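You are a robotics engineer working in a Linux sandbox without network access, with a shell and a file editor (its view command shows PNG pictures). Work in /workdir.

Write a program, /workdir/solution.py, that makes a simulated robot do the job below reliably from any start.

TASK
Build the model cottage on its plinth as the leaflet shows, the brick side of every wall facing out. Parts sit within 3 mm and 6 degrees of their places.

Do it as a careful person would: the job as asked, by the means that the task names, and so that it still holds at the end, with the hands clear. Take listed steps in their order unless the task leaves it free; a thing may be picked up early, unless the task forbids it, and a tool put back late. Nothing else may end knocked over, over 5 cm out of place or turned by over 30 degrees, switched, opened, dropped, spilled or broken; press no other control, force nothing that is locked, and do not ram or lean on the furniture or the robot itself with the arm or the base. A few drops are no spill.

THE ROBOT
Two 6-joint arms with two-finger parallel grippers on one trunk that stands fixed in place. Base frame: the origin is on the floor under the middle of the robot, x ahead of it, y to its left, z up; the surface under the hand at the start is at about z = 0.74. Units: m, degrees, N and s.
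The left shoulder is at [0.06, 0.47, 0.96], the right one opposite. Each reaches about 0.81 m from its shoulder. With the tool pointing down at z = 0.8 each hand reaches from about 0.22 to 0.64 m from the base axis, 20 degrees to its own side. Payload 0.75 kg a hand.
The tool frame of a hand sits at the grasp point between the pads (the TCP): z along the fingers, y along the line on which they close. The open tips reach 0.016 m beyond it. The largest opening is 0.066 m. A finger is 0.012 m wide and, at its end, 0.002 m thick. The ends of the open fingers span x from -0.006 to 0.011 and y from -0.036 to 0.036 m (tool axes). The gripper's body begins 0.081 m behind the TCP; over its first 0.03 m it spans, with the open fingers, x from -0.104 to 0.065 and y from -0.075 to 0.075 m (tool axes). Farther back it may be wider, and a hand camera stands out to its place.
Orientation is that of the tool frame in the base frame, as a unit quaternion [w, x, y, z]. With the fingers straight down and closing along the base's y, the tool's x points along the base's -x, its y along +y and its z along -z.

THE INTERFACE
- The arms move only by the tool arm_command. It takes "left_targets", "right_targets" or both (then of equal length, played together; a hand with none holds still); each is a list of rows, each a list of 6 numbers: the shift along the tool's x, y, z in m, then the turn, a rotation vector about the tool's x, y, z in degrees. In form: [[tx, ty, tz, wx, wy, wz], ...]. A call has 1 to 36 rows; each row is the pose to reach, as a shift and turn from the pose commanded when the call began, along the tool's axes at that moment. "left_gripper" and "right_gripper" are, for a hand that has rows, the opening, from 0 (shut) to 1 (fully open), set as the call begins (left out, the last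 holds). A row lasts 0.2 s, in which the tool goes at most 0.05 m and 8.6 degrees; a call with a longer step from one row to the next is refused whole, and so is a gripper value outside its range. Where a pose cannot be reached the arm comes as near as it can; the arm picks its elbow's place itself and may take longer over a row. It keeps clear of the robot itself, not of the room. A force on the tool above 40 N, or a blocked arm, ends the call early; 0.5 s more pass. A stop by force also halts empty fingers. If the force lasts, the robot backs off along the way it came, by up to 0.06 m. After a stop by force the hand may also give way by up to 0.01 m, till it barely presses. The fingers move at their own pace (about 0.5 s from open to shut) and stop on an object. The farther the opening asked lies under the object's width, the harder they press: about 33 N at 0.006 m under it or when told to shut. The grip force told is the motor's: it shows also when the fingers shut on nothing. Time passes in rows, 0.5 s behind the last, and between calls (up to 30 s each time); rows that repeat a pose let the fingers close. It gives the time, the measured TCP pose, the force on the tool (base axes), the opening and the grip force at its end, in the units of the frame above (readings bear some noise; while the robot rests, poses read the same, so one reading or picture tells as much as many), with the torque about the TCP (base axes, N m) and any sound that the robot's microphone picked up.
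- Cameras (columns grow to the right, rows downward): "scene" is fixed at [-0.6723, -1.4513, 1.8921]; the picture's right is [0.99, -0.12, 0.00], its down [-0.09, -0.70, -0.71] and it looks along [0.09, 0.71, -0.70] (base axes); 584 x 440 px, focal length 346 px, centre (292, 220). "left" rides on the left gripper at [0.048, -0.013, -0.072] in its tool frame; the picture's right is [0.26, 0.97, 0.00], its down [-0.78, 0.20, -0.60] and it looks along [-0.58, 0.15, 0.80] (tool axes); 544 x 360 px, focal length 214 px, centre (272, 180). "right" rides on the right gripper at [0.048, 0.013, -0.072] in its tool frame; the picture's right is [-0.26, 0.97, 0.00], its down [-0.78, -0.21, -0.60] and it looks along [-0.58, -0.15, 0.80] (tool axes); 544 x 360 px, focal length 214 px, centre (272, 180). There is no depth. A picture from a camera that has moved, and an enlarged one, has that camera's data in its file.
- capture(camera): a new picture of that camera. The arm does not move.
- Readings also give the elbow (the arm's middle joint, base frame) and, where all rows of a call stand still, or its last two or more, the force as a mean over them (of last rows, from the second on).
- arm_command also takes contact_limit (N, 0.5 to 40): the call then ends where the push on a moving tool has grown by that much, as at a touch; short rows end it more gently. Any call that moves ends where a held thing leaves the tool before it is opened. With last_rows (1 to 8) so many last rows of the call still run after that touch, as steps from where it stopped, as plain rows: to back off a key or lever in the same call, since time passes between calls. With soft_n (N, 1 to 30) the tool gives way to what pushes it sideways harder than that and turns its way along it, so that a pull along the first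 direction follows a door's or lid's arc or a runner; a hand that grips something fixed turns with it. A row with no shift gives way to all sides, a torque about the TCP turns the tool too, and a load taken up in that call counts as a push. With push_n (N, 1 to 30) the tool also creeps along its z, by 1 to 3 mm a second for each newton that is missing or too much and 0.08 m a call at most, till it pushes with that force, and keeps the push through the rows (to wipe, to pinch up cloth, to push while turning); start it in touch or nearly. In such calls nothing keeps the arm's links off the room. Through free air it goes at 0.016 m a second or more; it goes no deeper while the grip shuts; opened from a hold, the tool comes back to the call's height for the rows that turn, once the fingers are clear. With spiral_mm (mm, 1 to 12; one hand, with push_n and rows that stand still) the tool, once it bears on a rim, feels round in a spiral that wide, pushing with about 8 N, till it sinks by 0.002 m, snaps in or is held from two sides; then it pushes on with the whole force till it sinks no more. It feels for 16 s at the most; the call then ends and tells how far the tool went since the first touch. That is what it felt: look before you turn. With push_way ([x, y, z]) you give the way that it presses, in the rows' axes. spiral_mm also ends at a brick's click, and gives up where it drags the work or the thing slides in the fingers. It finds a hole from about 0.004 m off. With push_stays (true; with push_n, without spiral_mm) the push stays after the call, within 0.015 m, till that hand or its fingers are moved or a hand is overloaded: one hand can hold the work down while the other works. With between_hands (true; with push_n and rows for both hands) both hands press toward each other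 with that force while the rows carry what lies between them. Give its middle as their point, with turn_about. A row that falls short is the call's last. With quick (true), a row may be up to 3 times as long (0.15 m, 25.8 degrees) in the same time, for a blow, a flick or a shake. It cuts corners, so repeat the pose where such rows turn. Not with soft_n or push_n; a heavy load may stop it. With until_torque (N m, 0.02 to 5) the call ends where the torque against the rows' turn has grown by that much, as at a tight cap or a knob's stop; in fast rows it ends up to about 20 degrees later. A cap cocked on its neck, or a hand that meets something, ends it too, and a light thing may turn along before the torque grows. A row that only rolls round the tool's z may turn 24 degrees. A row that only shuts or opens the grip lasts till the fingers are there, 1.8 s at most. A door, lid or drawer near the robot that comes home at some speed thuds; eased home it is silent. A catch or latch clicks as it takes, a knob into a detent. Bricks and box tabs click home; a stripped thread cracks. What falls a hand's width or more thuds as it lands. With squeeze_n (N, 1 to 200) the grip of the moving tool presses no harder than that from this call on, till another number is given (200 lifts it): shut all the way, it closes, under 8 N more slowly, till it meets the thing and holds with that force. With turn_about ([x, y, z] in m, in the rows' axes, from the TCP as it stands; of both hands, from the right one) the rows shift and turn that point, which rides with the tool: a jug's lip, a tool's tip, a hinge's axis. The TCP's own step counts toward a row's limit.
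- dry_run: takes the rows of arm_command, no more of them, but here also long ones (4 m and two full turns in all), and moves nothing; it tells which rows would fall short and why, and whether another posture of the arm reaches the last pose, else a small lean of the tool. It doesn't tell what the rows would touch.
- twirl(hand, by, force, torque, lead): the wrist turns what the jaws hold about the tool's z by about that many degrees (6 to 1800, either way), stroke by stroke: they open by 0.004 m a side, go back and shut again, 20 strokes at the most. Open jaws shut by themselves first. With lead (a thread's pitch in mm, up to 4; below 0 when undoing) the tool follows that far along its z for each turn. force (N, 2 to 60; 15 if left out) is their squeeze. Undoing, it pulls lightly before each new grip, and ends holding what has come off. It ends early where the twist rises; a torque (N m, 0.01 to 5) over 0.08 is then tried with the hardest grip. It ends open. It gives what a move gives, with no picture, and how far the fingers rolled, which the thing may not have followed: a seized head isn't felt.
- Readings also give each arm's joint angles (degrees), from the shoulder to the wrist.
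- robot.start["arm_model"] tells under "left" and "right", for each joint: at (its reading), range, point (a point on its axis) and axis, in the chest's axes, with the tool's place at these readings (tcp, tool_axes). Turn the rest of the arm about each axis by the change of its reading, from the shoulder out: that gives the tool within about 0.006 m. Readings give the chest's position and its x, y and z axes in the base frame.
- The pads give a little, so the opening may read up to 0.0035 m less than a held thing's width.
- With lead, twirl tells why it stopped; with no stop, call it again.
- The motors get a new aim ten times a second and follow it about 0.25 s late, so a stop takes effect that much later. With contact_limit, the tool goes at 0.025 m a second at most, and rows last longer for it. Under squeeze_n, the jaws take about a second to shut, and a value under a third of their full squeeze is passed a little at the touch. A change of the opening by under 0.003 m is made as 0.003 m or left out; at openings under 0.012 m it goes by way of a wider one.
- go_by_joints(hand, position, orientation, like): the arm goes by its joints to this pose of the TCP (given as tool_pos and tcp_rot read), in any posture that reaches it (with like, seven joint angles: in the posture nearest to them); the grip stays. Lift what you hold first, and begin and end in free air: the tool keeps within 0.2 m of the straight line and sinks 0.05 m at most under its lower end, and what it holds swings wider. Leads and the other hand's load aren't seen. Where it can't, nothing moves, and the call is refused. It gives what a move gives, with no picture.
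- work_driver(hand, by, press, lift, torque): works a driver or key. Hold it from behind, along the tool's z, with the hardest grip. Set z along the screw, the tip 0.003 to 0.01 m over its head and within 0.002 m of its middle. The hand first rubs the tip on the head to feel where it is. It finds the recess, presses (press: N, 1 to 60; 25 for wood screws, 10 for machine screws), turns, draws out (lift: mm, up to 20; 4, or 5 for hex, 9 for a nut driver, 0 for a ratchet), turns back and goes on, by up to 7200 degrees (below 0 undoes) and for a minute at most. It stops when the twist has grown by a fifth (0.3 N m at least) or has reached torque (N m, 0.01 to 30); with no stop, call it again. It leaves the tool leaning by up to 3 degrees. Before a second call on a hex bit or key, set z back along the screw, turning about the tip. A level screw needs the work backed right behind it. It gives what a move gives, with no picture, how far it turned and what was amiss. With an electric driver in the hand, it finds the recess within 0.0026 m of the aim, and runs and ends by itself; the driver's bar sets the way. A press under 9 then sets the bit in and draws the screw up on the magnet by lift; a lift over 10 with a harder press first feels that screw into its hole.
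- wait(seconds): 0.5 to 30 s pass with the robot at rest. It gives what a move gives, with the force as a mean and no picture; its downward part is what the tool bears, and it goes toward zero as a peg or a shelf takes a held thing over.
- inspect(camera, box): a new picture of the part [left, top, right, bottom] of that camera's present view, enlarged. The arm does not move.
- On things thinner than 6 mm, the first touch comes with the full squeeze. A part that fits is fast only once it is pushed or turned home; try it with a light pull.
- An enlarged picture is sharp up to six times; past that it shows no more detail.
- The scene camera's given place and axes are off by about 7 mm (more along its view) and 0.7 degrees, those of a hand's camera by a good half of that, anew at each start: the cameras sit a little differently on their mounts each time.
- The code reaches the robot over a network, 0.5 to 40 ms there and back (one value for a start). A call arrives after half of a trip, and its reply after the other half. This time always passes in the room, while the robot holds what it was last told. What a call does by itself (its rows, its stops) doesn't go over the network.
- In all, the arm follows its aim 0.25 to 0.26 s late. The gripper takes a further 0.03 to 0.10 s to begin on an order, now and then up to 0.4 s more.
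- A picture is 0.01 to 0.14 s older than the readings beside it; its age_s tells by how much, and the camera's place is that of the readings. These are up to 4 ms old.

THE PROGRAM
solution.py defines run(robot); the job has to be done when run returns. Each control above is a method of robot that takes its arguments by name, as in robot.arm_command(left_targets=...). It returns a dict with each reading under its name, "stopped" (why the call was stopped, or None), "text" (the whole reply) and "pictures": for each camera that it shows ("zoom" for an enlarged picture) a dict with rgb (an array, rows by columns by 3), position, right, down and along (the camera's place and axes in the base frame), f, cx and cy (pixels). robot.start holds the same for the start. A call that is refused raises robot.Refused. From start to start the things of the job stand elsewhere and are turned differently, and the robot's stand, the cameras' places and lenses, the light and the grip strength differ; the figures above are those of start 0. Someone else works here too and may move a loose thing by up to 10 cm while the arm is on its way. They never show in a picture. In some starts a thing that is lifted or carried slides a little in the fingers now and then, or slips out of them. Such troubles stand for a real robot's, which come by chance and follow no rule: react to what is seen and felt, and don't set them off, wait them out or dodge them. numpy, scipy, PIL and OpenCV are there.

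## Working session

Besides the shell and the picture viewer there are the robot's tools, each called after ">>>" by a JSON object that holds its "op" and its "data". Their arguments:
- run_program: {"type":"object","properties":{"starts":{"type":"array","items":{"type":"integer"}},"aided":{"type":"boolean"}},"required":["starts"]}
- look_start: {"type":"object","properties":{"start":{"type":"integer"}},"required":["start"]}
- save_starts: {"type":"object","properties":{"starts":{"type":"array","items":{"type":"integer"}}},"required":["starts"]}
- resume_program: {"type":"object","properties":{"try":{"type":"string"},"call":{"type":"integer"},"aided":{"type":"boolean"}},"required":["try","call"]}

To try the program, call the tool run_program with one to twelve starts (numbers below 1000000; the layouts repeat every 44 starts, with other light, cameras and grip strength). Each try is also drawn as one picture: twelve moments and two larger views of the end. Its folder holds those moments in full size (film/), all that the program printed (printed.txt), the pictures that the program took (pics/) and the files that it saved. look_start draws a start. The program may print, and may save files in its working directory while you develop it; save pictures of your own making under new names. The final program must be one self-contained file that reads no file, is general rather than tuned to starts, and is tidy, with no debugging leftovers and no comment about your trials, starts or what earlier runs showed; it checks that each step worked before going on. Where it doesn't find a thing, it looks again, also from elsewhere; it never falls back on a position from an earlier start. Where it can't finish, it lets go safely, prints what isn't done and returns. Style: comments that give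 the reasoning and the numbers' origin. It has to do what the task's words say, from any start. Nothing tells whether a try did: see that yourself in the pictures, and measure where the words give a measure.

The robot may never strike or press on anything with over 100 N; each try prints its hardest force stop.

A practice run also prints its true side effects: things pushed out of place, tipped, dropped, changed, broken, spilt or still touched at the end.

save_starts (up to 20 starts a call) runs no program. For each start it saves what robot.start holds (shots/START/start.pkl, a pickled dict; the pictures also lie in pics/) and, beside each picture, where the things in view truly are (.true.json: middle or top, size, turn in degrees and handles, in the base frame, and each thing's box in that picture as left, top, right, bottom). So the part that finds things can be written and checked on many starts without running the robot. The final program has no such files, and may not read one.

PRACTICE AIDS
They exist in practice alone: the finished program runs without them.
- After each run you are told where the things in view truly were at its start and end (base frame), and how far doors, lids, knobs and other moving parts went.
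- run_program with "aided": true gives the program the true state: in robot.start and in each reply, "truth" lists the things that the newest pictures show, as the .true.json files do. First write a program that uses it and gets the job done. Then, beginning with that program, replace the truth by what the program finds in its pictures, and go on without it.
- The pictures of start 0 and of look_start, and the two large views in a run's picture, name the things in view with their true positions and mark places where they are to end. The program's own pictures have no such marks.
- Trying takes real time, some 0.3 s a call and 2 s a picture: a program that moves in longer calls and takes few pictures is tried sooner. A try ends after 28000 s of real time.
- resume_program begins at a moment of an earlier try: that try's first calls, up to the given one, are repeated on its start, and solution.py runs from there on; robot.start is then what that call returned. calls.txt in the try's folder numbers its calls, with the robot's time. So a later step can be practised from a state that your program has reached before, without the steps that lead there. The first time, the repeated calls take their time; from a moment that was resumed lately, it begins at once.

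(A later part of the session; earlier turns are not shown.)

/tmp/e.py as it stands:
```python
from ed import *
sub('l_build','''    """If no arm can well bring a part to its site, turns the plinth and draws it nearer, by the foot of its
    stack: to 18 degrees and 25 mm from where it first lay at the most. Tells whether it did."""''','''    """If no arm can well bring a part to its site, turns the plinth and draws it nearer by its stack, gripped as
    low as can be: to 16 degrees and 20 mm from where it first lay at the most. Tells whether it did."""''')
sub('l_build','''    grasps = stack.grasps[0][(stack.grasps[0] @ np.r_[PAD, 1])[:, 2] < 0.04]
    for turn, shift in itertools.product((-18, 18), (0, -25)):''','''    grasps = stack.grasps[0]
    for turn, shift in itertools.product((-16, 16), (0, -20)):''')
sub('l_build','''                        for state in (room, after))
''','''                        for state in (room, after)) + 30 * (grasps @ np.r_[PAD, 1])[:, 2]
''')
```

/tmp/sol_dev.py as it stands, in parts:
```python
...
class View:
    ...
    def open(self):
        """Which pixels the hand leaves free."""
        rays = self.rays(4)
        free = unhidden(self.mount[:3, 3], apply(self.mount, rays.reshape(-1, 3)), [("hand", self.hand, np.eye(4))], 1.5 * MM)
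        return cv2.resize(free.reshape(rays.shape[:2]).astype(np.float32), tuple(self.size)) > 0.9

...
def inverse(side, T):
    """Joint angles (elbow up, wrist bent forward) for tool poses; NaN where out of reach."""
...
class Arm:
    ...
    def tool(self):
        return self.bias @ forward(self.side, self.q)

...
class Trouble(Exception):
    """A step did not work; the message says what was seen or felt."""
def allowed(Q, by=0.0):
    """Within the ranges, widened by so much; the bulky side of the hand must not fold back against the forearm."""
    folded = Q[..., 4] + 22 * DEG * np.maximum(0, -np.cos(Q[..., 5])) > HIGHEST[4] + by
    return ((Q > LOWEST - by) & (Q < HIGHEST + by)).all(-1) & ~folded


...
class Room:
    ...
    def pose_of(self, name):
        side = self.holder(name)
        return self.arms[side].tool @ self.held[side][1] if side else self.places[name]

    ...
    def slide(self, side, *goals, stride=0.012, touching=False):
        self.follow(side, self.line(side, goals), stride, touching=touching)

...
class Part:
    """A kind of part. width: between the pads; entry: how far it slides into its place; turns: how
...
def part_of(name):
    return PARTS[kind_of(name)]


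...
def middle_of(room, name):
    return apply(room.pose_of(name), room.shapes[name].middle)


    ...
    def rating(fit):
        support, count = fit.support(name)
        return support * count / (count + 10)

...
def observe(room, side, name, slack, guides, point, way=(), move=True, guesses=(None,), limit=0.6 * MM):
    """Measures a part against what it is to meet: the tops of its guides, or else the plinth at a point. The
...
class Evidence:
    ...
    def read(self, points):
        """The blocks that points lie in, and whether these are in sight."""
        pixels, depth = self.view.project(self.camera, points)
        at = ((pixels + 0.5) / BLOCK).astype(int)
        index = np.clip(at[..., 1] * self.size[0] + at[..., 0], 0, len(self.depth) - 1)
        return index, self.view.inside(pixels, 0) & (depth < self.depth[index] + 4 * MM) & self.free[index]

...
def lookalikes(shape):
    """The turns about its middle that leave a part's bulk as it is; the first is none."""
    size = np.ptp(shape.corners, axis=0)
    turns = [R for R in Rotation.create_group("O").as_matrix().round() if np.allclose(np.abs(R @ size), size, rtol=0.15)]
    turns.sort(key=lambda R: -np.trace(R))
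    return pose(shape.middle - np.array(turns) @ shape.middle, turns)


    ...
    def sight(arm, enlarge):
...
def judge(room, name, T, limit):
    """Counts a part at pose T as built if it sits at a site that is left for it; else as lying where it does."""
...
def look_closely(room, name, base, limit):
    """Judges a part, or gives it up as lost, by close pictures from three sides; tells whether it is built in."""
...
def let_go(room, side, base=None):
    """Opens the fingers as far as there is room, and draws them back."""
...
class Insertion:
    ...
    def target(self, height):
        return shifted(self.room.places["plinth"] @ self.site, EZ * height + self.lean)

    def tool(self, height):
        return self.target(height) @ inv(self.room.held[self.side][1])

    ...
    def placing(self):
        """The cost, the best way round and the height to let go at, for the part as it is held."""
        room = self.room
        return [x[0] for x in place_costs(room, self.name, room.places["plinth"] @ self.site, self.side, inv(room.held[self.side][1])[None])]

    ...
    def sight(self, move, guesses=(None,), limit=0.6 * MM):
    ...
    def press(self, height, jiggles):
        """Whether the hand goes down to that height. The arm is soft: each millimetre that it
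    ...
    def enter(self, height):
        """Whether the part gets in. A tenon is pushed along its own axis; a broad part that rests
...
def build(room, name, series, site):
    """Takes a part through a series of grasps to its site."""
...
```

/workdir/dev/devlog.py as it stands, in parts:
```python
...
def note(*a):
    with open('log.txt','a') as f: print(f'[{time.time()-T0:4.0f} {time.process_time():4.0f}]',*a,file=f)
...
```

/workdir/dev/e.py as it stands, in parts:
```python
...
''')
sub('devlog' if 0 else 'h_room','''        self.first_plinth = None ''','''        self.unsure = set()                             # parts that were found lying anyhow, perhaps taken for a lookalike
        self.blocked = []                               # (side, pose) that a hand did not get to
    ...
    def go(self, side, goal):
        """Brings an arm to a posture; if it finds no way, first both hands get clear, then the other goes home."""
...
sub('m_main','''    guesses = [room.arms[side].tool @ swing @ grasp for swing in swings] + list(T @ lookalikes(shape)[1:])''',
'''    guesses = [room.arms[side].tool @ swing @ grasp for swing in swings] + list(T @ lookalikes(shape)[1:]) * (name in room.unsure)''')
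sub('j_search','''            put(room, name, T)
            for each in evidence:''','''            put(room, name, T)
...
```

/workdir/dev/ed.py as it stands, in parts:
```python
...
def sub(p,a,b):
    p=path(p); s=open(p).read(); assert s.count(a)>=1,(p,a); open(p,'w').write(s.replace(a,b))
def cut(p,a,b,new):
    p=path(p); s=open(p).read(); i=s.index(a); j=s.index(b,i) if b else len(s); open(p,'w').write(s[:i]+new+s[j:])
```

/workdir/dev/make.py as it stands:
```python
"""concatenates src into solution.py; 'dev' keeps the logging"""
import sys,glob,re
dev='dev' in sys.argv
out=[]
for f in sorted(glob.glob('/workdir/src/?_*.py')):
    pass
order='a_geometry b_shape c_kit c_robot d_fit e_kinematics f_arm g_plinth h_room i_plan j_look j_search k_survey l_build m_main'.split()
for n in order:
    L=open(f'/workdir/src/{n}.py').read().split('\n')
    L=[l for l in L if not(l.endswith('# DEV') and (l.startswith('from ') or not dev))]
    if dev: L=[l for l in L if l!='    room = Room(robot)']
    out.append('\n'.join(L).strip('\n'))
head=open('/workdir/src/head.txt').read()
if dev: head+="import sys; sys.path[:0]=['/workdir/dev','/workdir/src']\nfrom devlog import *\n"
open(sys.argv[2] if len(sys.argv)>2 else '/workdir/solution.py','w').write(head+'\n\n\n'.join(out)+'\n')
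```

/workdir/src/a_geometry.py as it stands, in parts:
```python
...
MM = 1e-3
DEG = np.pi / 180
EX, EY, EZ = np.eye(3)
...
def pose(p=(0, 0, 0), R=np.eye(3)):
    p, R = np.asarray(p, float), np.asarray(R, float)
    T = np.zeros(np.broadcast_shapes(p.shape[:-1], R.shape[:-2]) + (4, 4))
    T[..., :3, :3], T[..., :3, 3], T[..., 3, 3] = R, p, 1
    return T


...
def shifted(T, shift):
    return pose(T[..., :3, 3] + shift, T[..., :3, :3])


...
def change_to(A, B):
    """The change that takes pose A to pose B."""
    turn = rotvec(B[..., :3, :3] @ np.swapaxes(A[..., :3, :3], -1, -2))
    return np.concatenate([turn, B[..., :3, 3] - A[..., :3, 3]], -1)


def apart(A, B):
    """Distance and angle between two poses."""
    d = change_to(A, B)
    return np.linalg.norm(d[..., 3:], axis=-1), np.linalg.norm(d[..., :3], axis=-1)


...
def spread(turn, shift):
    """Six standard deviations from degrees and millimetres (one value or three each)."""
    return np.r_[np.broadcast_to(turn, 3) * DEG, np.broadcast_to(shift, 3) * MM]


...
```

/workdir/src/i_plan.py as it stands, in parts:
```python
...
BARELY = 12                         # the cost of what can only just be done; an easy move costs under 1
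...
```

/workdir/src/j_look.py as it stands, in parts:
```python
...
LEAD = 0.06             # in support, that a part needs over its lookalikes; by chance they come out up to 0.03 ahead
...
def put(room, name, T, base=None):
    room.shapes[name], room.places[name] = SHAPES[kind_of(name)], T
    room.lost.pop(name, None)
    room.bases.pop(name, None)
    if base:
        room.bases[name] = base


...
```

```bash
cd /workdir; cat src/c_kit.py src/c_robot.py
```

```text
from b_shape import *  # DEV

# ----------------------------------------------------------------------------
# The kit, in millimetres, as measured in close pictures. A part's z = 0 is the level
# of the plinth's top when it is built in; its front (bricks, door knob) faces -y.
# ----------------------------------------------------------------------------
TABLE = 0.74
PLINTH_TOP = TABLE + 0.026
PIER_SOCKETS = [(-65, -26), (65, -26), (65, 64), (-65, 64)]
STACK_SOCKET, DOOR_SLOT, LAMP_HOLE = (30, 19), (-22, -18.4), (88.5, -68)
FLOOR, PATH = ((-65, 65), (-26, 64)), ((-37, -1), (-86, -26))
HOLES = [((x - u, x + u), (y - v, y + v)) for (x, y), u, v in
         [(p, 10.5, 10.5) for p in PIER_SOCKETS + [STACK_SOCKET]] + [(DOOR_SLOT, 17.7, 4.2), (LAMP_HOLE, 6, 6)]]
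COURSE, BRICK, JOINT, RELIEF = 9, 21, 0.7, 0.7     # half a joint; how far bricks stand proud
QUARTERS = [rot(EZ * k * np.pi / 2).round() for k in range(4)]


def within(x, y, areas, by=0.0):
    return np.any([(u[0] - by < x) & (x < u[1] + by) & (v[0] - by < y) & (y < v[1] + by) for u, v in areas], 0)


def plinth_shape():
    """Origin: the middle of the top; x to the right and y away, seen from the door."""
    s = Shape(6)
    s.box((-105, 105), (-86, 86), (-26, 0))
    for x, y in HOLES[:-1]:
        s.outline(level(x, y, 0), EZ, -BRIGHTER)
    s.outline(circle(*LAMP_HOLE, 0, 6), EZ, -BRIGHTER)
    for a, b, side in (((-53, -26), (53, -26), EY), ((-53, 64), (53, 64), -EY),
                       ((-65, -14), (-65, 52), EX), ((65, -14), (65, 52), -EX)):
        s.edge(a + (0,), b + (0,), EZ, side=side, tone=WARMER)
    s.patch(level(*FLOOR, 0), EZ, "floor", lambda p: not within(p[0], p[1], HOLES, 2))
    s.patch(level((-105, 105), (-86, 86), 0), EZ, "cobble", lambda p: not within(p[0], p[1], HOLES + [FLOOR, PATH], 5))
    for row in range(14):
        y = -86 + (row + 0.5) * 172 / 14
        for x in np.arange(-96 - 9 * (row % 2), 106, 18):
            for side, half in ((EX, 8.4), (-EX, 8.4), (EY, 5.55), (-EY, 5.55)):
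                p = np.array([x, y, 0]) - side * half
                if abs(p[0]) < 103 and abs(p[1]) < 84 and not within(p[0], p[1], HOLES + [FLOOR], 2.5):
                    way = np.cross(EZ, side)
                    s.edge(p - way, p + way, EZ, side=side, tone=BRIGHTER, fine=True)
    return s.finish()


def add_courses(s, x, y, rows, turn):
    """The level joints on a column's side."""
    s.patch(panel(x, y, (0, rows * COURSE)) @ turn.T, turn @ -EY, "brick")
    for row in range(rows):
        face = panel((x[0] + 1, x[1] - 1), y - RELIEF, (row * COURSE + JOINT, (row + 1) * COURSE - JOINT))
        s.outline(face @ turn.T, turn @ -EY, BRICKIER, fine=True, skip=(1, 3) + (0,) * (row == 0) + (2,) * (row == rows - 1))


def add_tenon(s, depth):
    s.solid(box_corners((-9, 9), (-9, 9), (-depth, 0)))
    s.creases(level((-9, 9), (-9, 9), 1.5 - depth), (0, 0, depth - 1.5), ends=(0,), material="tenon")
    s.patch(level((-9, 9), (-9, 9), -depth), -EZ, "tenon")


def pier_shape():
    """The grooves face +x and +y, as on the front left corner."""
    s = Shape(3.5)
    half, groove, back, mouth, top = 11.3, 3.55, 6, 5.65, 72
    for x, y in (((-half, back), (-half, back)), ((groove, half), (groove, half)),
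                 ((-half, half), (-half, -groove)), ((-half, -groove), (-half, half))):
        s.solid(box_corners(x, y, (0, top)))
    add_tenon(s, 15)
    out = half + RELIEF / 2
    for turn, swap in ((QUARTERS[0], [0, 1, 2]), (QUARTERS[3], [1, 0, 2])):
        add_courses(s, (-half, half), -half, 8, turn)
        add_courses(s, (-half, -groove) if swap[0] == 0 else (groove, half), -half, 8, QUARTERS[1 + swap[0]])

        def edge(a, b, *faces):
            s.edge(*(np.array(v, float)[swap] for v in (a, b) + faces))

        edge((-half, -out, top), (half, -out, top), -EY, EZ)
        edge((-half, -out, 0), (half, -out, 0), -EY, -EZ)
        edge((out, -out, 0), (out, -out, top), EX, -EY)
        edge((out, -half, 0), (out, -groove, 0), EX, -EZ)
        edge((half, groove, 0), (half, half, 0), EX, -EZ)
        edge((out, -half, top), (out, -mouth, top), EX, EZ)
        edge((half, mouth, top), (half, half, top), EX, EZ)
        edge((out, -groove - 0.3, 0), (out, -groove - 0.3, top - 4), EX, EY)
        edge((half, groove, 0), (half, groove, top - 4), EX, -EY)
        rim = np.array([(half, -mouth, top), (back - 0.7, -mouth, top), (back - 0.7, mouth, top), (half, mouth, top)])
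        s.outline(rim[:, swap], EZ, ANY, skip=(3,))
        s.patch(np.array([(half, -3, 0), (half, half, 0), (half, half, top), (half, -3, top)])[:, swap], EX[swap], "mortar")
    s.edge((-out, -out, 0), (-out, -out, top), -EX, -EY)
    s.edge((half, half, 0), (half, half, top), EX, EY)
    s.patch(level((-half, back), (-half, back), top), EZ, "mortar")
    return s.finish()


def add_bricks(s, half, rows, gaps):
    """Running bond from the left on the front of a wall; `gaps` are left bare."""
    def bare(x, z):
        return abs(x) > (half(z) if callable(half) else half) or bool(gaps) and within(x, z, gaps)

    left = -(half(rows[0] * COURSE) if callable(half) else half)
    s.patch(panel((left, -left), -3, (rows[0] * COURSE, rows[1] * COURSE)), -EY, "brick", lambda p: not bare(p[0], p[2]))
    for row in range(*rows):
        z = (row + 0.5) * COURSE
        for x in np.arange(left + BRICK / 2 * (1 - row % 2), -left + BRICK / 2, BRICK):
            for dx, dz, side in [(dx, sign * 3.8, -sign * EZ) for dx in (-5, 5) for sign in (-1, 1)] + [(-9.8, 0, EX), (9.8, 0, -EX)]:
                p, way = np.array([x + dx, -3.5, z + dz]), np.cross(EY, side)
                if not any(bare(p[0] + k * side[0], p[2] + k * side[2]) for k in (-2, 2)) and p[2] > 1:
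                    s.edge(p - way, p + way, -EY, side=side, tone=BRICKIER, fine=True)


def add_window(s, x):
    s.outline(panel((x - 12.4, x + 12.4), -3.9, (26.7, 54)), -EY, BRIGHTER)
    for u, z in itertools.product((x - 5.6, x + 5.6), (34.1, 46.7)):
        s.outline(panel((u - 4.4, u + 4.4), -3.8, (z - 4.95, z + 4.95)), -EY, -BRIGHTER, fine=True)
    return (x - 12.5, x + 12.5), (26.5, 54.5)


def add_slab(s, outline, field, plastered):
    """A wall's outline (x, z), the ends of its brickwork, and the plaster on its back."""
    s.creases([(x, 3, z) for x, z in outline], (0, -6, 0), material="mortar")
    for sign in (-1, 1):
        s.edge((sign * (field - JOINT), -3.3, 0), (sign * (field - JOINT), -3.3, 72), -EY, side=-sign * EX, tone=BRICKIER)
    back = panel((-field, field), 3.2, (plastered, 72))
    s.outline(back, EY, BRIGHTER, skip=(0,) * (plastered == 0) + (2,) * (len(outline) != 9))
    s.patch(back, EY, "plaster")


def wall_shape(doorway):
    s = Shape(5)
    x = 58.5
    if doorway:
        for u, z in (((-x, -36.2), (0, 72)), ((-7.8, x), (0, 72)), ((-37, -7), (54, 72))):
            s.solid(box_corners(u, (-3, 3), z))
        add_slab(s, [(-x, 0), (-36.2, 0), (-36.2, 54), (-7.8, 54), (-7.8, 0), (x, 0), (x, 72), (-x, 72)], 52.5, 54)
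        s.patch(panel((-x, x), 3, (0, 54)), EY, "mortar", lambda p: not -36 < p[0] < -8)
        gaps = [((-36, -8), (-1, 54)), add_window(s, 23.5)]
    else:
        s.solid(box_corners((-x, x), (-3, 3), (0, 72)))
        add_slab(s, [(-x, 0), (x, 0), (x, 72), (-x, 72)], 52.5, 0)
        gaps = [(u, (row * COURSE, (row + 1) * COURSE)) for row, u in
                enumerate([(0, 21), (-10.5, 10.5), (-21, 21), (-31.5, 31.5), (-21, 42)], 3)]
        s.patch(panel((-x, x), -3, (0, 72)), -EY, "mortar", lambda p: within(p[0], p[2], gaps))
        for u, z in gaps:
            s.outline(panel(u, -3.3, z), -EY, -BRICKIER, skip=(0, 2))
    add_bricks(s, 52.5, (0, 8), gaps + [((-x, x), (72, 80))])
    return s.finish()


def gable_shape():
    s = Shape(5)
    x, eaves, apex = 38.5, 54.5, 121
    head = [(eaves, 72), (eaves, 74), (0, apex), (-eaves, 74), (-eaves, 72)]
    s.solid(box_corners((-x, x), (-3, 3), (0, 72)))
    s.solid([(u, y, z) for u, z in head for y in (-3, 3)])
    add_slab(s, [(-x, 0), (x, 0), (x, 72)] + head + [(-x, 72)], 32.5, 0)

    def half(z):
        return min(eaves, (apex - z) * eaves / 47)

    s.patch(panel((-eaves, eaves), 3, (72, apex)), EY, "mortar", lambda p: abs(p[0]) < half(p[2]))
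    add_bricks(s, 32.5, (0, 8), [add_window(s, 0)])
    add_bricks(s, half, (8, 13), [])
    return s.finish()


def door_shape():
    s = Shape(3)
    s.box((-16, 16), (-2.5, 2.5), (-10, 58), "green")
    for x, z in itertools.product(((-9.8, -2), (2, 9.8)), ((5, 22), (28, 49.5))):
        s.outline(panel(x, -2.8, z), -EY, BRIGHTER, fine=True)
    s.outline(circle(10.5, 25, -3.5, 1.4, 6)[:, [0, 2, 1]], -EY, WARMER, fine=True)
    return s.finish()


def stack_shape():
    s = Shape(4)
    s.box((-10.5, 10.5), (-10.5, 10.5), (0, 153))
    s.patch(level((-10.3, 10.3), (-10.3, 10.3), 153), EZ, "mortar")
    for turn in QUARTERS:
        add_courses(s, (-10.3, 10.3), -10.3, 17, turn)
    add_tenon(s, 16)
    s.turned((153, 161.5), (3.8, 3.8), "tenon", rims=(0,))
    s.turned((161.5, 163), (3.8, 2.4), "tenon", rims=(1,))
    return s.finish()


def lamp_shape():
    s = Shape(3)
    for z, radius, material, rims in (
            ((-15, 0), (4.4, 4.4), "black", (0,)), ((0, 12), (7.8, 7.8), "black", (0,)),
            ((12, 18.5), (7.8, 4), "black", ()), ((18.5, 58.5), (4, 4), "black", ()),
            ((58.5, 74), (6.5, 6.5), "plaster", (0,)), ((74, 75.5), (8.5, 8.5), "black", (0,)),
            ((75.5, 82), (8.5, 1.5), "black", (0,))):
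        s.turned(z, radius, material, rims)
    return s.finish()


def pot_shape():
    s = Shape(2)
    s.turned((0, 4.5), (9, 9), "clay", (0,))
    s.turned((4.5, 20), (8, 8), "clay", ())
    s.turned((20, 24), (9, 9), "clay", (0, 1))
    s.outline(circle(0, 0, 24, 4.4, 16), EZ, -BRIGHTER)
    s.outline(circle(0, 0, 0, 5.4, 16), -EZ, -BRIGHTER)
    s.patch(level((-9, 9), (-9, 9), 24), EZ, "clay", lambda p: 5 < np.hypot(p[0], p[1]) < 9)
    return s.finish()


ROOF_APEX = 56.5      # of the underside, above the lower edge of the eaves


def roof_shape():
    """Origin: in the middle between the lower edges of the eaves."""
    s = Shape(6)
    half, hole, eaves, lip, thick, crest, fin = 86, (17.5, 42.5), 65, (68, 4), 6.5, 72, 5
    slope = ROOF_APEX / eaves
    up, hole_edge = unit([0, slope, 1]), ROOF_APEX + thick - 12.5 * slope
    for sign in (-1, 1):
        def section(y, x):
            return np.array([(x, y, ROOF_APEX - y * slope), (x, eaves, 0), (x, *lip),
                             (x, y, ROOF_APEX + thick - y * slope)]) * [1, sign, 1]

        for y, x in ((0, (-half, hole[0])), (0, (hole[1], half)), (12.5, hole)):
            s.solid(np.r_[section(y, x[0]), section(y, x[1])])
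        s.creases(section(0, -sign * half), (2 * half * sign, 0, 0), skip=(3,))
        s.patch(np.r_[section(8, -half)[2:], section(8, half)[:1:-1]], up * [1, sign, 1], "slate",
                lambda p: not (hole[0] < p[0] < hole[1] and abs(p[1]) < 13))
        s.patch(np.r_[section(0, -half)[:2], section(0, half)[1::-1]], -up * [1, sign, 1], "black")
        foot = ROOF_APEX + thick - fin * slope
        rim = np.array([(hole[0], fin, foot), (hole[0], 12.5, hole_edge), (hole[1], 12.5, hole_edge), (hole[1], fin, foot)])
        s.outline(rim * [1, sign, 1], up * [1, sign, 1], ANY, skip=(3,))
        for x in ((-half, hole[0]), (hole[1], half)):
            s.edge((x[0], sign * fin, foot), (x[1], sign * fin, foot), sign * EY, side=EZ, tone=WARMER)
            if sign > 0:
                ridge = [(fin, foot), (fin, crest - 2.4), (fin - 2.2, crest), (2.2 - fin, crest), (-fin, crest - 2.4), (-fin, foot)]
                s.solid([(u, y, z) for u in x for y, z in ridge])
                s.creases([(x[0], y, z) for y, z in ridge], (x[1] - x[0], 0, 0), skip=(5,), material="clay")
    return s.finish()


def board_shape(rails):
    """Origin: on the table under the middle. Rails: x, y, height, and the holes in them."""
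    s = Shape(9)
    s.box((-125, 125), (-145, 145), (0, 8), "wood", ends=(1,))
    for x, y, height, holes in rails:
        s.box(x, y, (8, height), "wood", ends=(1,))
        for u, v, a, b in holes:
            s.outline(level((u - a, u + a), (v - b, v + b), height), EZ, -BRIGHTER)
    return s.finish()


def leaflet_shape():
    """A card that leans back by 30 degrees, and the room of its stand. Origin: under the middle of its lower edge."""
    s = Shape(10)
    card = np.array([(-212, 0, 2), (212, 0, 2), (212, 151, 264), (-212, 151, 264)])
    s.outline(card, (0, -262, 151), ANY)
    s.solid(np.r_[card, box_corners((-212, 212), (200,), (0, 264))])
    # It is white, which looks like table or cobbles; its pictures show all the rest.
    s.finish().shows = np.where(np.isin(MATERIALS, ("table", "cobble")), 1, 0.1)
    return s


PIER_RACK = [(85, y) for y in (-108, -36, 36, 108)]
WALL_RACK = {"doorway wall": -115, "weathered wall": -50, "first gable": 25, "second gable": 100}
SHAPES = {
    "plinth": plinth_shape(), "pier": pier_shape(), "doorway wall": wall_shape(True),
    "weathered wall": wall_shape(False), "gable": gable_shape(), "door": door_shape(), "stack": stack_shape(),
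    "lamp post": lamp_shape(), "pot": pot_shape(), "roof": roof_shape(), "leaflet": leaflet_shape(),
    "wall board": board_shape([((68, 102), (-130, 130), 26, [(x, y, 11, 11) for x, y in PIER_RACK])] + [
        ((-117, 21), (y - 12, y + 12), 30, [(-48, y, 41 if "gable" in name else 61, 5.5)]) for name, y in WALL_RACK.items()]),
    "roof board": board_shape([((-119, 119), (-102, -68), 26, [(-85, -85, 17.7, 4.2)])])}


def site(x, y, yaw=0, z=0):
    return upright(x * MM, y * MM, z * MM, yaw * DEG)


# Where the parts are kept on the two boards. The piers may be anywhere round the wall board.
RACKS = {"wall board": {name: site(-48, y, 0, 10) for name, y in WALL_RACK.items()},
         "roof board": {"door": site(-85, -85, 0, 26), "stack": site(85, -85, 0, 26), "lamp post": site(-20, -85, 0, 26),
                        "pot": site(100, -12, 0, 8), "roof": site(-20, 60, 0, 8)}}
# The leaflet's steps: the parts of a step, and their places on the plinth. Like parts may swap.
# Door and stack are one step there; the door comes first, as the stack would be in the hand's way.
# For the same reason the back piers come before the front ones.
STEPS = [
    (["door"], [site(*DOOR_SLOT)]),
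    (["stack"], [site(*STACK_SOCKET)]),
    ([f"pier {k + 1}" for k in range(4)], [site(*PIER_SOCKETS[k], 90 * k) for k in (2, 3, 1, 0)]),
    (["first gable", "second gable"], [site(-65, 19, -90), site(65, 19, 90)]),
    (["doorway wall"], [site(0, -26)]),
    (["weathered wall"], [site(0, 64, 180)]),
    (["roof"], [site(0, 19, 0, 121 - ROOF_APEX)]),
    (["lamp post"], [site(*LAMP_HOLE)]),
    (["pot"], [site(*STACK_SOCKET, 0, 153)])]
NAMES = [name for names, _ in STEPS for name in names]
from c_kit import *  # DEV


def block_shape(*bodies):
    s = Shape()
    for corners in bodies:
        s.solid(corners)
    return s.finish()


@functools.lru_cache(maxsize=None)
def hand_shape(side, opening):
    """A hand in the tool's axes, its fingers so many whole millimetres apart; measured in
    pictures from the other hand."""
    finger = (np.r_[box_corners((-3, 7), (0, 2), (16,)), box_corners((-18, 19), (4, 21.5), (-30,)),
                    box_corners((-27, 27), (5, 28), (-52,))],
              box_corners((12, 32), (5, 26), (-55, -39)), np.r_[box_corners((-25, 25), (4, 28), (-60, -52)),
                                                               box_corners((-17, 17), (4, 28), (-76,))])
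    lens = np.array([55, -14 if side == "left" else 14, -81])
    return block_shape(
        *((corners + [0, opening / 2, 0]) * [1, sign, 1] for corners in finger for sign in (1, -1)),
        np.r_[box_corners((-18, 18), (-76, 76), (-98, -74)), box_corners((-24, 24), (-25, 25), (-98, -80))],  # rail
        box_corners((-70, 16), (-23, 23), (-136, -85)),                                      # motor
        box_corners((-23, 23), (-23, 23), (-13, 13)) @ rot(EY * 25 * DEG).T + [-86, 0, -117],  # idle camera
        box_corners((-9, 9), (-9, 9), (-9, 9)) @ rot(EY * -36 * DEG).T + lens,               # camera
        box_corners((25, 50), (lens[1] - 4, lens[1] + 4), (-90, -78)),                       # its stalk
        np.r_[circle(0, 0, -132, 38, 8), circle(0, 0, -230, 38, 8)])                         # wrist


FOREARM_SHAPE = block_shape(np.r_[circle(0, 0, -30, 36, 8), circle(0, 0, 300, 36, 8)])
# The table, and the robot's own platform and mast (base axes).
SURROUNDINGS = block_shape(box_corners((100, 1500), (-1200, 1200), (600, 1000 * TABLE)),
                           box_corners((-300, 140), (-560, 560), (600, 980)),
                           box_corners((-300, 100), (-130, 130), (980, 1900)))
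# Until the kit has been looked at, or while a part is missing, the hands stay over the tallest part (the
# stack on the plinth), farther out over the leaflet, and off the nearest that the room's sides can be.
UNKNOWN = block_shape(box_corners((200, 900), (-700, 700), (700, 930)), box_corners((700, 900), (-400, 400), (700, 1020)),
                      box_corners((-300, 900), (645, 700), (700, 2000)), box_corners((450, 900), (-700, -620), (700, 2000)))
# Other things lie beyond the boards at either side; then come the room's wall on the left and a shelf
# on the right. Origin: on the table midway between the boards.
OUTSKIRTS = block_shape(box_corners((-150, 480), (-800, -440), (0, 50)), box_corners((-150, 480), (520, 800), (0, 50)),
                        box_corners((-800, 480), (715, 800), (0, 1200)), box_corners((80, 480), (-800, -740), (0, 1200)))
```

```bash
cd /workdir; cat src/k_survey.py; cat dev/devlog.py; cat src/head.txt
```

```text
from j_search import *  # DEV

# ----------------------------------------------------------------------------
# Getting to know the arms' errors and where things are, and finding them again after a trouble
# ----------------------------------------------------------------------------
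AHEAD = upright(0.46, 0, PLINTH_TOP)        # the middle of what both arms reach


@contextlib.contextmanager
def keeping_high(room):
    """While things may lie where they are not known to, the hands stay over them all."""
    if "plinth" in room.places:
        room.go_home()
    room.shapes["unknown"], room.places["unknown"] = UNKNOWN, np.eye(4)
    try:
        yield
    finally:
        del room.places["unknown"]


def calibrate_arms(room):
    """The plinth serves as the target: each hand sights it from about eight unlike postures."""
    plinth, sightings = AHEAD, []
    top = level((-0.11, 0.11), (-0.09, 0.09), 0)

    def sight(arm, enlarge):
        nonlocal plinth
        view = arm.picture(apply(plinth, top * enlarge))
        fits = [sight_plinth(view, plinth, spread(3, 15))]
        if fits[0].support("plinth")[0] < 0.62:
            fits += [sight_plinth(view, guess, spread(5, 25)) for guess in plinth_guesses(view)]
        fit = max(fits, key=lambda f: f.support("plinth")[0])
        support, count = fit.support("plinth")
        note("sight", arm.side, len(fits), round(support, 2), count)  # DEV
        if support > 0.58 and count > 100:      # wrong fits stay under 0.5
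            seen = inv(view.tool @ view.mount) @ fit.poses["plinth"]
            sightings.append((arm.side, arm.reading, seen, fit.cov))
            plinth = plinth if len(sightings) > 1 else upright(*fit.poses["plinth"][:2, 3], PLINTH_TOP, yaw_of(fit.poses["plinth"]))
            plinth, misfits = calibrate(room.arms, sightings, plinth)
            note("   ", plinth[:3, 3], yaw_of(plinth) / DEG, misfits.round(1))  # DEV

    room.go_home()
    for side in SIDES:
        def count():
            return sum(s[0] == side for s in sightings)

        for _ in range(6):      # steep, wide views until it is found
            if not count():
                aim = plinth[:3, 3] + RANDOM.normal(size=3) * (0.03, 0.06, 0) * (not sightings)
                Q, _, seen = room.viewpoints(side, aim + grid((-0.15, 0.15), (-0.2, 0.2), 0, 0.05), (0.34, 0.44),
                                             room.bodies([OTHER[side]]), (55, 90))
                for arm in tour(room, side, Q[cheapest(0.1 * strain(Q) - seen.mean(1), 1)]):
                    sight(arm, 4)
        for _ in range(3):
            if 0 < count() < 7:
                Q, _, seen = room.viewpoints(side, apply(plinth, np.r_[0.8 * top, [0 * EZ]]), (0.25, 0.42),
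                                             room.bodies([OTHER[side]]), (30, 90), 400, 0.03)
                Q, chosen = Q[seen.sum(1) >= 4], [s[1] + room.arms[side].offsets for s in sightings if s[0] == side]
                while len(chosen) < 8:
                    chosen.append(Q[np.linalg.norm((Q[:, None] - chosen) * [2, 2, 2, 1, 1.5, 0.6], axis=2).min(1).argmax()])
                for arm in tour(room, side, chosen[count():]):
                    sight(arm, 1.4 if count() < 2 else 1)
        room.go(side, HOME[side])
        if count() < 5:
            raise Trouble(f"the plinth is not found by the {side} camera")
    put(room, "plinth", plinth)
    room.first_plinth = plinth


def find_base(room, base, middle, yaws, riders):
    """Looks for a base round a spot, with the parts on it (name -> pose); tells whether it is there."""
    views, tried = gather(room, np.r_[middle, TABLE] + grid((-0.18, 0.18), (-0.18, 0.18), 0.01, 0.045), 3), []
    template, top, brightness = (plinth_template(), PLINTH_TOP, 0.5) if base == "plinth" else (board_template(base), TABLE + 0.008, 0)
    for T in matches(views, template, [(*middle, top)], yaws, brightness):
        if len(tried) < 4 and all(apart(T, G)[0] > 0.03 or apart(T, G)[1] > 15 * DEG for G in tried):
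            tried.append(T)
            trial = room.imagined()
            put(trial, base, shifted(T, -EZ * SHAPES[base].solids[0].corners[:, 2].max()))
            for name in riders:
                put(trial, name, trial.places[base] @ riders[name], base)
            fit = measure(trial, views, base, spread((0.05, 0.05, 2), (5, 5, 0.2)), [*riders] + ["plinth"] * (base != "plinth"))
            support = np.mean([support for support, count in map(fit.support, (base, *riders)) if count])
            note(base, round(support, 2), fit.poses[base][:3, 3])  # DEV
            if support > SEEN:
                room.__dict__.update(trial.__dict__)
                adopt(room, fit, base)
                return True
    return False


def find_board(room, board):
    """The boards lie at the two sides of the plinth; the one with the walls is looked for on the left first."""
    ways = np.array([0.28, -0.28] * 2) * (1 if board == "wall board" else -1)
    if not any(find_base(room, board, room.places["plinth"][:2, 3] + (0, way), np.arange(0, 360, 3) * DEG, RACKS[board]) for way in ways):
        raise Trouble(f"the {board} is not found")


def find_again(room, base):
    """For a base that has been moved."""
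    T = room.places[base]
    riders = {name: inv(T) @ room.places[name] for name in room.bases if room.bases[name] == base}
    if not find_base(room, base, T[:2, 3], yaw_of(T) + np.arange(-45, 46, 3) * DEG, riders):
        raise Trouble(f"the {base} is not where it was")


def find_leaflet(room):
    """The leaflet stands 0.2 m behind the middle of the kit, and leaves the hands little room there."""
    guesses = [room.places["outskirts"] @ upright(0.2, y, 0, -90 * DEG) for y in (0, -0.03, 0.03, -0.06, 0.06)]
    trial = room.imagined()
    put(trial, "leaflet", guesses[0])
    views = gather(trial, apply(guesses[0], SHAPES["leaflet"].edges[::3, 0] + (0, -0.01, 0.01)), 3, surround(trial, "leaflet", 0.07))
    fit = recognise(trial, views, "leaflet", spread((0.5, 0.3, 2), (12, 8, 1)), BASES, guesses)
    if not fit:
        raise Trouble("the leaflet is not found")
    put(room, "leaflet", fit.poses["leaflet"])


def survey(room):
    """Finds what is not known yet of the arms' errors and the things that carry or bound the work."""
    if all(name in room.places for name in (*BASES, "leaflet")):
        return
    with keeping_high(room):
        if "plinth" not in room.places:
            calibrate_arms(room)
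        for board in RACKS:
            if board not in room.places:
                find_board(room, board)
        if "leaflet" not in room.places:
            room.shapes["outskirts"] = OUTSKIRTS
            room.places["outskirts"] = pose(np.mean([room.places[board][:3, 3] for board in RACKS], 0))
            find_leaflet(room)


def free_sites(room, name):
    """The places on the plinth that are left for a part."""
    names, sites = next(step for step in STEPS if name in step[0])
    return [site for site in sites if all(apart(site, room.built[n])[0] > MM for n in names if n in room.built)]


def seat_of(room, name, T, sites, limit):
    """The one of some sites that a part at pose T sits at, within a share of the 3 mm and 6 degrees
    that are allowed; or None."""
    part = part_of(name)
    for site in (site @ turn for site in sites for turn in part.turns):
        off = inv(room.places["plinth"] @ site) @ T
        distance = np.linalg.norm(apply(off, part.shape.middle) - part.shape.middle)
        angle = np.arccos(min(off[2, 2], 1)) if len(part.turns) > 4 else apart(np.eye(4), off)[1]
        if distance < limit * 3 * MM and angle < limit * 6 * DEG:
            return site
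    return None


def judge(room, name, T, limit):
    """Counts a part at pose T as built if it sits at a site that is left for it; else as lying where it does."""
    base = room.bases.get(name)
    take_away(room, name)
    site = seat_of(room, name, T, free_sites(room, name), limit)
    note("judge", name, site is not None, min((change_to(room.places["plinth"] @ s @ t, T) / spread(1, 1) for s in free_sites(room, name) for t in part_of(name).turns), key=np.linalg.norm))  # DEV
    if site is None:
        put(room, name, T, base)
    else:
        put(room, name, room.places["plinth"] @ site, "plinth")
        room.built[name] = site
    return site is not None


def find_lost(room):
    """Searches for every part whose place is not known: where it was last, then round each base."""
    for names, _ in STEPS:
        names = [name for name in names if name in room.lost]
        if not names:
            continue
        sites = free_sites(room, names[0])
        racks = [room.places[board] @ T for board in RACKS for name, T in RACKS[board].items() if kind_of(name) == kind_of(names[0])]
        racks = racks or [room.places["wall board"] @ site(x, y, 0, 26) for x, y in PIER_RACK]
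        hints = racks + [room.places["plinth"] @ T for T in sites if room.lost[names[0]] is not None]
        # Piers that have fallen out of their rack lie up to 0.2 m from its middle.
        areas = [(T[:3, 3], 0.16) for T in map(room.lost.get, names) if T is not None] or [(np.mean(racks, 0)[:3, 3], 0.22)]
        with keeping_high(room):
            if not any(search(room, names, *area, hints) for area in areas + [(room.places[base][:3, 3], 0.25) for base in BASES]):
                raise Trouble(f"the {next(name for name in names if name in room.lost)} is not found")
        for name in names:
            judge(room, name, room.places[name], 0.75)


def pose_in(room, fit, name, base):
    return room.places[base] @ inv(fit.poses[base]) @ fit.poses[name]


def look_closely(room, name, base, limit):
    """Judges a part, or gives it up as lost, by close pictures from three sides; tells whether it is built in."""
    views = gather(room, skin(room, name, count=60)[0], 3, surround(room, name, 0.025))
    fit = recognise(room, views, name, LOOSE_SLACK, dict.fromkeys([base] + neighbours(room, middle_of(room, name), [name])))
    if not fit:
        lose(room, name)
    return fit is not None and judge(room, name, pose_in(room, fit, name, base), limit)


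def recheck(room, name, base, views):
    """Whether a part is still where it was. If the general views speak against that, close ones decide."""
    fit = measure(room, views, name, LOOSE_SLACK, [base])
    note_fit(room, fit, name)  # DEV
    (support, count), T = fit.support(name), pose_in(room, fit, name, base)
    if count < 40:      # hidden, and so out of harm's way
        return
    if support < SEEN or name in room.built and seat_of(room, name, T, [room.built[name]], 0.8) is None:
        look_closely(room, name, base, 0.9 if name in room.built else 0.75)
    elif name not in room.built:
        judge(room, name, T, 0.75)


def review(room, bases):
    """Looks whether the parts on and round some bases are still where they were."""
    with keeping_high(room):
        for base in bases:
            names = [name for name in NAMES if name in room.places and base == room.bases.get(name, min(
                BASES, key=lambda b: np.linalg.norm(middle_of(room, b) - middle_of(room, name))))]
            views = gather(room, np.concatenate([skin(room, name, count=20)[0] for name in (base, *names)]), 4,
                           np.concatenate([surround(room, name) for name in (base, *names)]))
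            fit = recognise(room, views, base, BASE_SLACK, [name for name in names if name in room.bases])
            if not fit:
                find_again(room, base)
                fit = measure(room, views, base, BASE_SLACK, [name for name in names if name in room.bases])
            adopt(room, fit, base)
            for view in views:
                view.tool, view.slack = fit.poses[view.frame], HAND_SLACK / 3
            # What is under a roof that sits right has been checked before, and cannot have got out.
            for name in names[::-1]:
                covered = "roof" in room.built and name in room.built and NAMES.index(name) < NAMES.index("roof")
                if not covered and name not in room.doubtful:
                    recheck(room, name, base, views)
"""development logging"""
import os, time, pickle, numpy as np, cv2
np.set_printoptions(precision=2,suppress=True,linewidth=200,legacy='1.25')
COUNT=[0]; T0=time.time()
def note(*a):
    with open('log.txt','a') as f: print(f'[{time.time()-T0:4.0f} {time.process_time():4.0f}]',*a,file=f)
def note_fit(room,fit,name):
    from util import draw, change_to, spread
    COUNT[0]+=1; k=COUNT[0]
    note(f'  fit{k}',name,[(str(v.frame)[0],round(fit.support(name,v.frame)[0],2),fit.support(name,v.frame)[1]) for v in fit.views],
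         {n[:7]:round(fit.support(n)[0],2) for n in fit.traced if n!=name},'moved',change_to(room.pose_of(name),fit.poses[name])/spread(1,1))
    os.makedirs('fits',exist_ok=True)
    cv2.imwrite(f'fits/{k:03d}.jpg',np.hstack([draw(fit,v,gain=1.3) if v.rgb.shape[:2]==(360,544) else cv2.resize(draw(fit,v,gain=1.3),(544,360)) for v in fit.views]))
def note_move(arm,path,touching,stopped):
    from util import change_to, spread
    from e_kinematics import forward
    with open('moves.txt','a') as f:
        print(f'[{time.time()-T0:4.0f}]',arm.side[0],len(path),'T' if touching else '-',change_to(forward(arm.side,path[-1]),forward(arm.side,arm.q))/spread(1,1),arm.force,round(arm.width*1000,1),stopped or '',file=f)
class Counted:
    """counts the calls, for checkpoints"""
    def __init__(s,robot,n=0): s.__dict__.update(robot=robot,n=n)
    def __getattr__(s,k):
        v=getattr(s.robot,k)
        if k in('start','Refused'): return v
        def call(**kw):
            s.n+=1; r=v(**kw)
            if r.get('stopped') or 'heard' in r['text'] or 'ound' in r['text']: note('REPLY',s.n,[l for l in r['text'].split('\n') if not l.startswith(('left','right','chest','t:'))])
            return r
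        return call
def checkpoint(room,label):
    if not isinstance(room.robot,Counted): return
    if time.process_time()>1000: raise SystemExit('too long')
    os.makedirs('cp',exist_ok=True); note('checkpoint',room.robot.n,label)
    d={k:v for k,v in room.__dict__.items() if k not in('robot','arms','shapes')}
    pickle.dump((d,{s:{k:v for k,v in a.__dict__.items() if k!='robot'} for s,a in room.arms.items()},list(room.shapes)),open(f'cp/{room.robot.n}.pkl','wb'))
def restore(robot,path,G):
    d,arms,names=pickle.load(open(path,'rb')); room=G['Room'].__new__(G['Room']); room.doubtful={}; room.first_plinth=d['places'].get('plinth'); room.__dict__.update(d); room.robot=robot; room.arms={}
    for n,T in room.places.items():
        U,_,V=np.linalg.svd(T[:3,:3]); T[:3,:3]=U@V
    for s,a in arms.items():
        room.arms[s]=arm=G['Arm'].__new__(G['Arm']); arm.__dict__.update(a); arm.robot=robot
    room.shapes={n:G['SURROUNDINGS'] if n=='surroundings' else G['OUTSKIRTS'] if n=='outskirts' else G['SHAPES'][G['kind_of'](n)] for n in names if n!='unknown'}
    return room
def note_views(fit):
    from util import draw
    from mont import mont
    if time.process_time()>1100: raise SystemExit('too long')
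    COUNT[0]+=1; os.makedirs('fits',exist_ok=True); note('  views',COUNT[0])
    mont([draw(fit,v,gain=1.2) for v in fit.views],3,f'fits/{COUNT[0]:03d}.jpg')
def dev_start(robot,G):
    if not robot.start.get('t'): return G['Room'](Counted(robot))
    path=open('/workdir/dev/resume.txt').read().strip()
    return restore(Counted(robot,int(path.split('/')[-1][:-4])),path,G)
"""Builds the model cottage on its plinth, in the order of the leaflet.

The arms are soft and their readings are degrees off, so everything rests on the hands' cameras:
models of the parts are fitted to the edges in their pictures. The plinth first serves to calibrate
the arms. Then each part is measured before it is gripped, again over its place (with the other hand
watching from the side), and once more when it has been let go. After any trouble the robot draws
back, looks the whole kit over, searches for what is missing and goes on from there.
"""
```

```bash
cd /workdir/dev; python - <<'EOF'
s=open('e.py').read()
s=s[:s.index("sub('j_search'")]
s=s.replace("'devlog' if 0 else 'h_room'","'h_room'")
s=s.replace("""+ list(T @ lookalikes(shape)[1:]) * (name in room.unsure)''')""","""+ list(twins_of(room, name, T)[1:])''')""")
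s+='''
sub('j_search',"""            put(room, name, T)
            for each in evidence:""","""            put(room, name, T)
            if turns is twins:
                room.unsure.add(name)
            for each in evidence:""")
sub('j_search',"""def colour_score(evidence""","""def twins_of(room, name, T):
    \\"\\"\\"A part's pose, and those that it may have been mistaken for. Only its grooves tell which way round a pier is.\\"\\"\\"
    twins = lookalikes(room.shapes[name])
    if len(part_of(name).turns) > 1:
        twins = twins[[0, twins[:, 2, 2].argmin()]]
    return T @ (pose(R=QUARTERS) if "pier" in name else twins if name in room.unsure else twins[:1])


def colour_score(evidence""")
cut('l_build','    def twins(self, T):','    def sight(self','')
sub('l_build','self.twins(room.pose_of(name))','twins_of(room, name, room.pose_of(name))')
sub('l_build','self.twins(self.target(height))','twins_of(room, name, self.target(height))')
sub('j_look',"""        fit = max(fits, key=rating)
""","""        # What was believed of the way round came from other views, and counts a little.
        fit = max(fits, key=lambda f: rating(f) - LEAD / 2 * (apart(f.poses[name], room.pose_of(name))[1] > 45 * DEG))
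""")
sub('l_build',"""    else:
        raise Trouble(f"the {side} hand met something on its way to the {name}")""","""    else:
        room.blocked.append((side, tool))
        raise Trouble(f"the {side} hand met something on its way to the {name}")""")
sub('i_plan',"""    return costs.min(0), width +""","""    for distance, angle in (apart(tool, tools) for blocked, tool in room.blocked if blocked == side):
        costs += BARELY * ((distance < 0.02) & (angle < 20 * DEG))
    return costs.min(0), width +""")
sub('i_plan','Part("roof", 10, 46,','Part("roof", 10, 42,')
sub('l_build',"""        self.sight(move=False, limit=1.2 * MM)
        miss =""","""        lean = self.lean
        self.sight(move=False, limit=1.2 * MM)
        if "stack" in self.guides:      # its top is hidden now
            self.lean = lean
        miss =""")
cut('l_build','    def run(self):','def build(room',"""    def lower(self, inside):
        \\"\\"\\"Takes the part down from just inside its place; tells whether it may be let go. The roof draws a
        leaning stack upright, but is not pressed on it. By friction alone the hand may lag 7 mm.\\"\\"\\"
        roof = self.name == "roof"
        if roof:
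            self.lean = np.zeros(3)
        for height in np.arange(self.placing()[2] - 0.5 * MM, inside - 2 * MM, 0.022)[::-1]:
            if not (self.press(height, () if roof else (1, 2)) or roof and (self.arm.tool - self.tool(height))[2, 3] < 7 * MM):
                return not roof
        return True

    def release(self):
        \\"\\"\\"Lets go and looks how the part sits. If that was short of its seat, it may have stuck anywhere on its way down.\\"\\"\\"
        room, name = self.room, self.name
        left = room.pose_of(name)[2, 3] - self.target(0)[2, 3]
        note("seat", left / MM, self.arm.force)  # DEV
        let_go(room, self.side, "plinth")
        room.places[name] = self.target(0)
        guesses = [T for height in np.arange(0, max(left, 0) + 4 * MM, 6 * MM) for T in twins_of(room, name, self.target(height))]
        if not observe(room, self.side, name, spread(2, 1.5), (), middle_of(room, name), (), False, guesses, 0.9 * MM):
            raise Trouble(f"the {name} is not seen in its place")
        if not (judge(room, name, room.places[name], 0.75) or look_closely(room, name, "plinth", 0.85)):
            raise Trouble(f"the {name} does not sit right")

    def arrive(self):
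        \\"\\"\\"Brings the part to where it waits over its place; from afar, it comes straight down the last 3 cm if it can.\\"\\"\\"
        room, side = self.room, self.side
        if np.greater(apart(self.arm.tool, self.tool(self.hover)), (0.025, 12 * DEG)).any():
            above, goal = inverse(side, np.array([self.tool(self.hover + 0.03), self.tool(self.hover)]))
            return room.go(side, goal) if not allowed(above) else (room.go(side, above), room.slide(side, self.tool(self.hover)))
        room.slide(side, self.tool(self.hover))

    def run(self):
        room, side, name, inside = self.room, self.side, self.name, self.part.entry - 9 * MM
        for attempt in range(9):
            cost, turn, _ = self.placing()
            if not np.isfinite(cost):
                raise Trouble(f"the {name} has shifted in the hand")
            self.site = self.site @ turn
            self.arrive()
            self.sight(attempt % 3 == 0, twins_of(room, name, room.pose_of(name)))
            distance, angle = apart(room.pose_of(name), self.target(self.hover))
            note("hover", name, "lean", self.lean / MM, change_to(self.target(self.hover), room.pose_of(name)) / spread(1, 1))  # DEV
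            # The arm's errors change with its posture, so a long correction is looked at again.
            if distance < 9 * MM and angle < 3 * DEG and np.isfinite(self.placing()[0]):
                if self.enter(inside) and self.lower(inside):
                    return self.release()
                room.slide(side, shifted(self.arm.tool, EZ * (self.tool(self.hover) - self.arm.tool)[2, 3]), touching=True)
        raise Trouble(f"the {name} does not go into its place")


""")
cut('l_build','        room, side = self.room, self.side\\n        if np.greater(apart(self.arm.tool','    def run(self):',"""        room, side, goal = self.room, self.side, self.tool(self.hover)
        if np.greater(apart(self.arm.tool, goal), (0.025, 12 * DEG)).any():
            above = inverse(side, shifted(goal, 0.03 * EZ))
            if not allowed(above):
                room.go(side, inverse(side, goal))
                return
            room.go(side, above)
        room.slide(side, goal)

""")
'''
open('e.py','w').write(s)
EOF
cp -r ../src ../src_032; python e.py && sed -i "s/room.doubtful={};/room.doubtful={}; room.unsure=set(); room.blocked=[];/" devlog.py && cd .. && python dev/make.py dev && python -c "import ast;ast.parse(open('solution.py').read())"; cat dev/t22.py; grep -n "def apart" -A12 src/a_geometry.py
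```

```text
from mock import *
from i_plan import *
from j_look import put

for i in map(int,sys.argv[1:]):
    room=mock_room(i); room.bases={n:"wall board" for n in room.places if n in NAMES and "pier" not in n}; line=f'{i:2d} '; t0=time.time()
    for names,sites in STEPS:
        names=[n for n in names if n in room.places]; sites=list(sites)[:len(names)]
        while names:
            T=room.places['plinth']@sites[0]
            try: n,series=plan(room,names,sites)
            except TypeError:
                n=names[0]; G=PARTS[kind_of(n)].grasps[0]
                line+=f"{n[:4]}:FAIL({pick_costs(room,n).min():.0f},{min(place_costs(room,n,T,s,G)[0].min() for s in SIDES):.0f}) "
            else:
                side,g=series[-1]; c,turn,sh=(x[0] for x in place_costs(room,n,T,side,g[None])); T=T@turn; tilt=np.arccos(-(T@g)[2,2].clip(-1,1))/DEG
                line+=f"{n[:2]}:{''.join(s[0] for s,_ in series).upper()}{tilt:.0f}{'^%d'%(sh*1e3) if sh else ''}{'/%.0f'%c if c>2.5 else ''} "
            room.places[n]=T; names.remove(n); sites.pop(0)
    print(line,f'{time.time()-t0:.0f}s',flush=True)
85:def apart(A, B):
86-    """Distance and angle between two poses."""
87-    d = change_to(A, B)
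88-    return np.linalg.norm(d[..., 3:], axis=-1), np.linalg.norm(d[..., :3], axis=-1)
89-
90-
91-def yaw_of(T):
92-    return np.arctan2(T[1, 0], T[0, 0])
93-
94-
95-def spread(turn, shift):
96-    """Six standard deviations from degrees and millimetres (one value or three each)."""
97-    return np.r_[np.broadcast_to(turn, 3) * DEG, np.broadcast_to(shift, 3) * MM]
```

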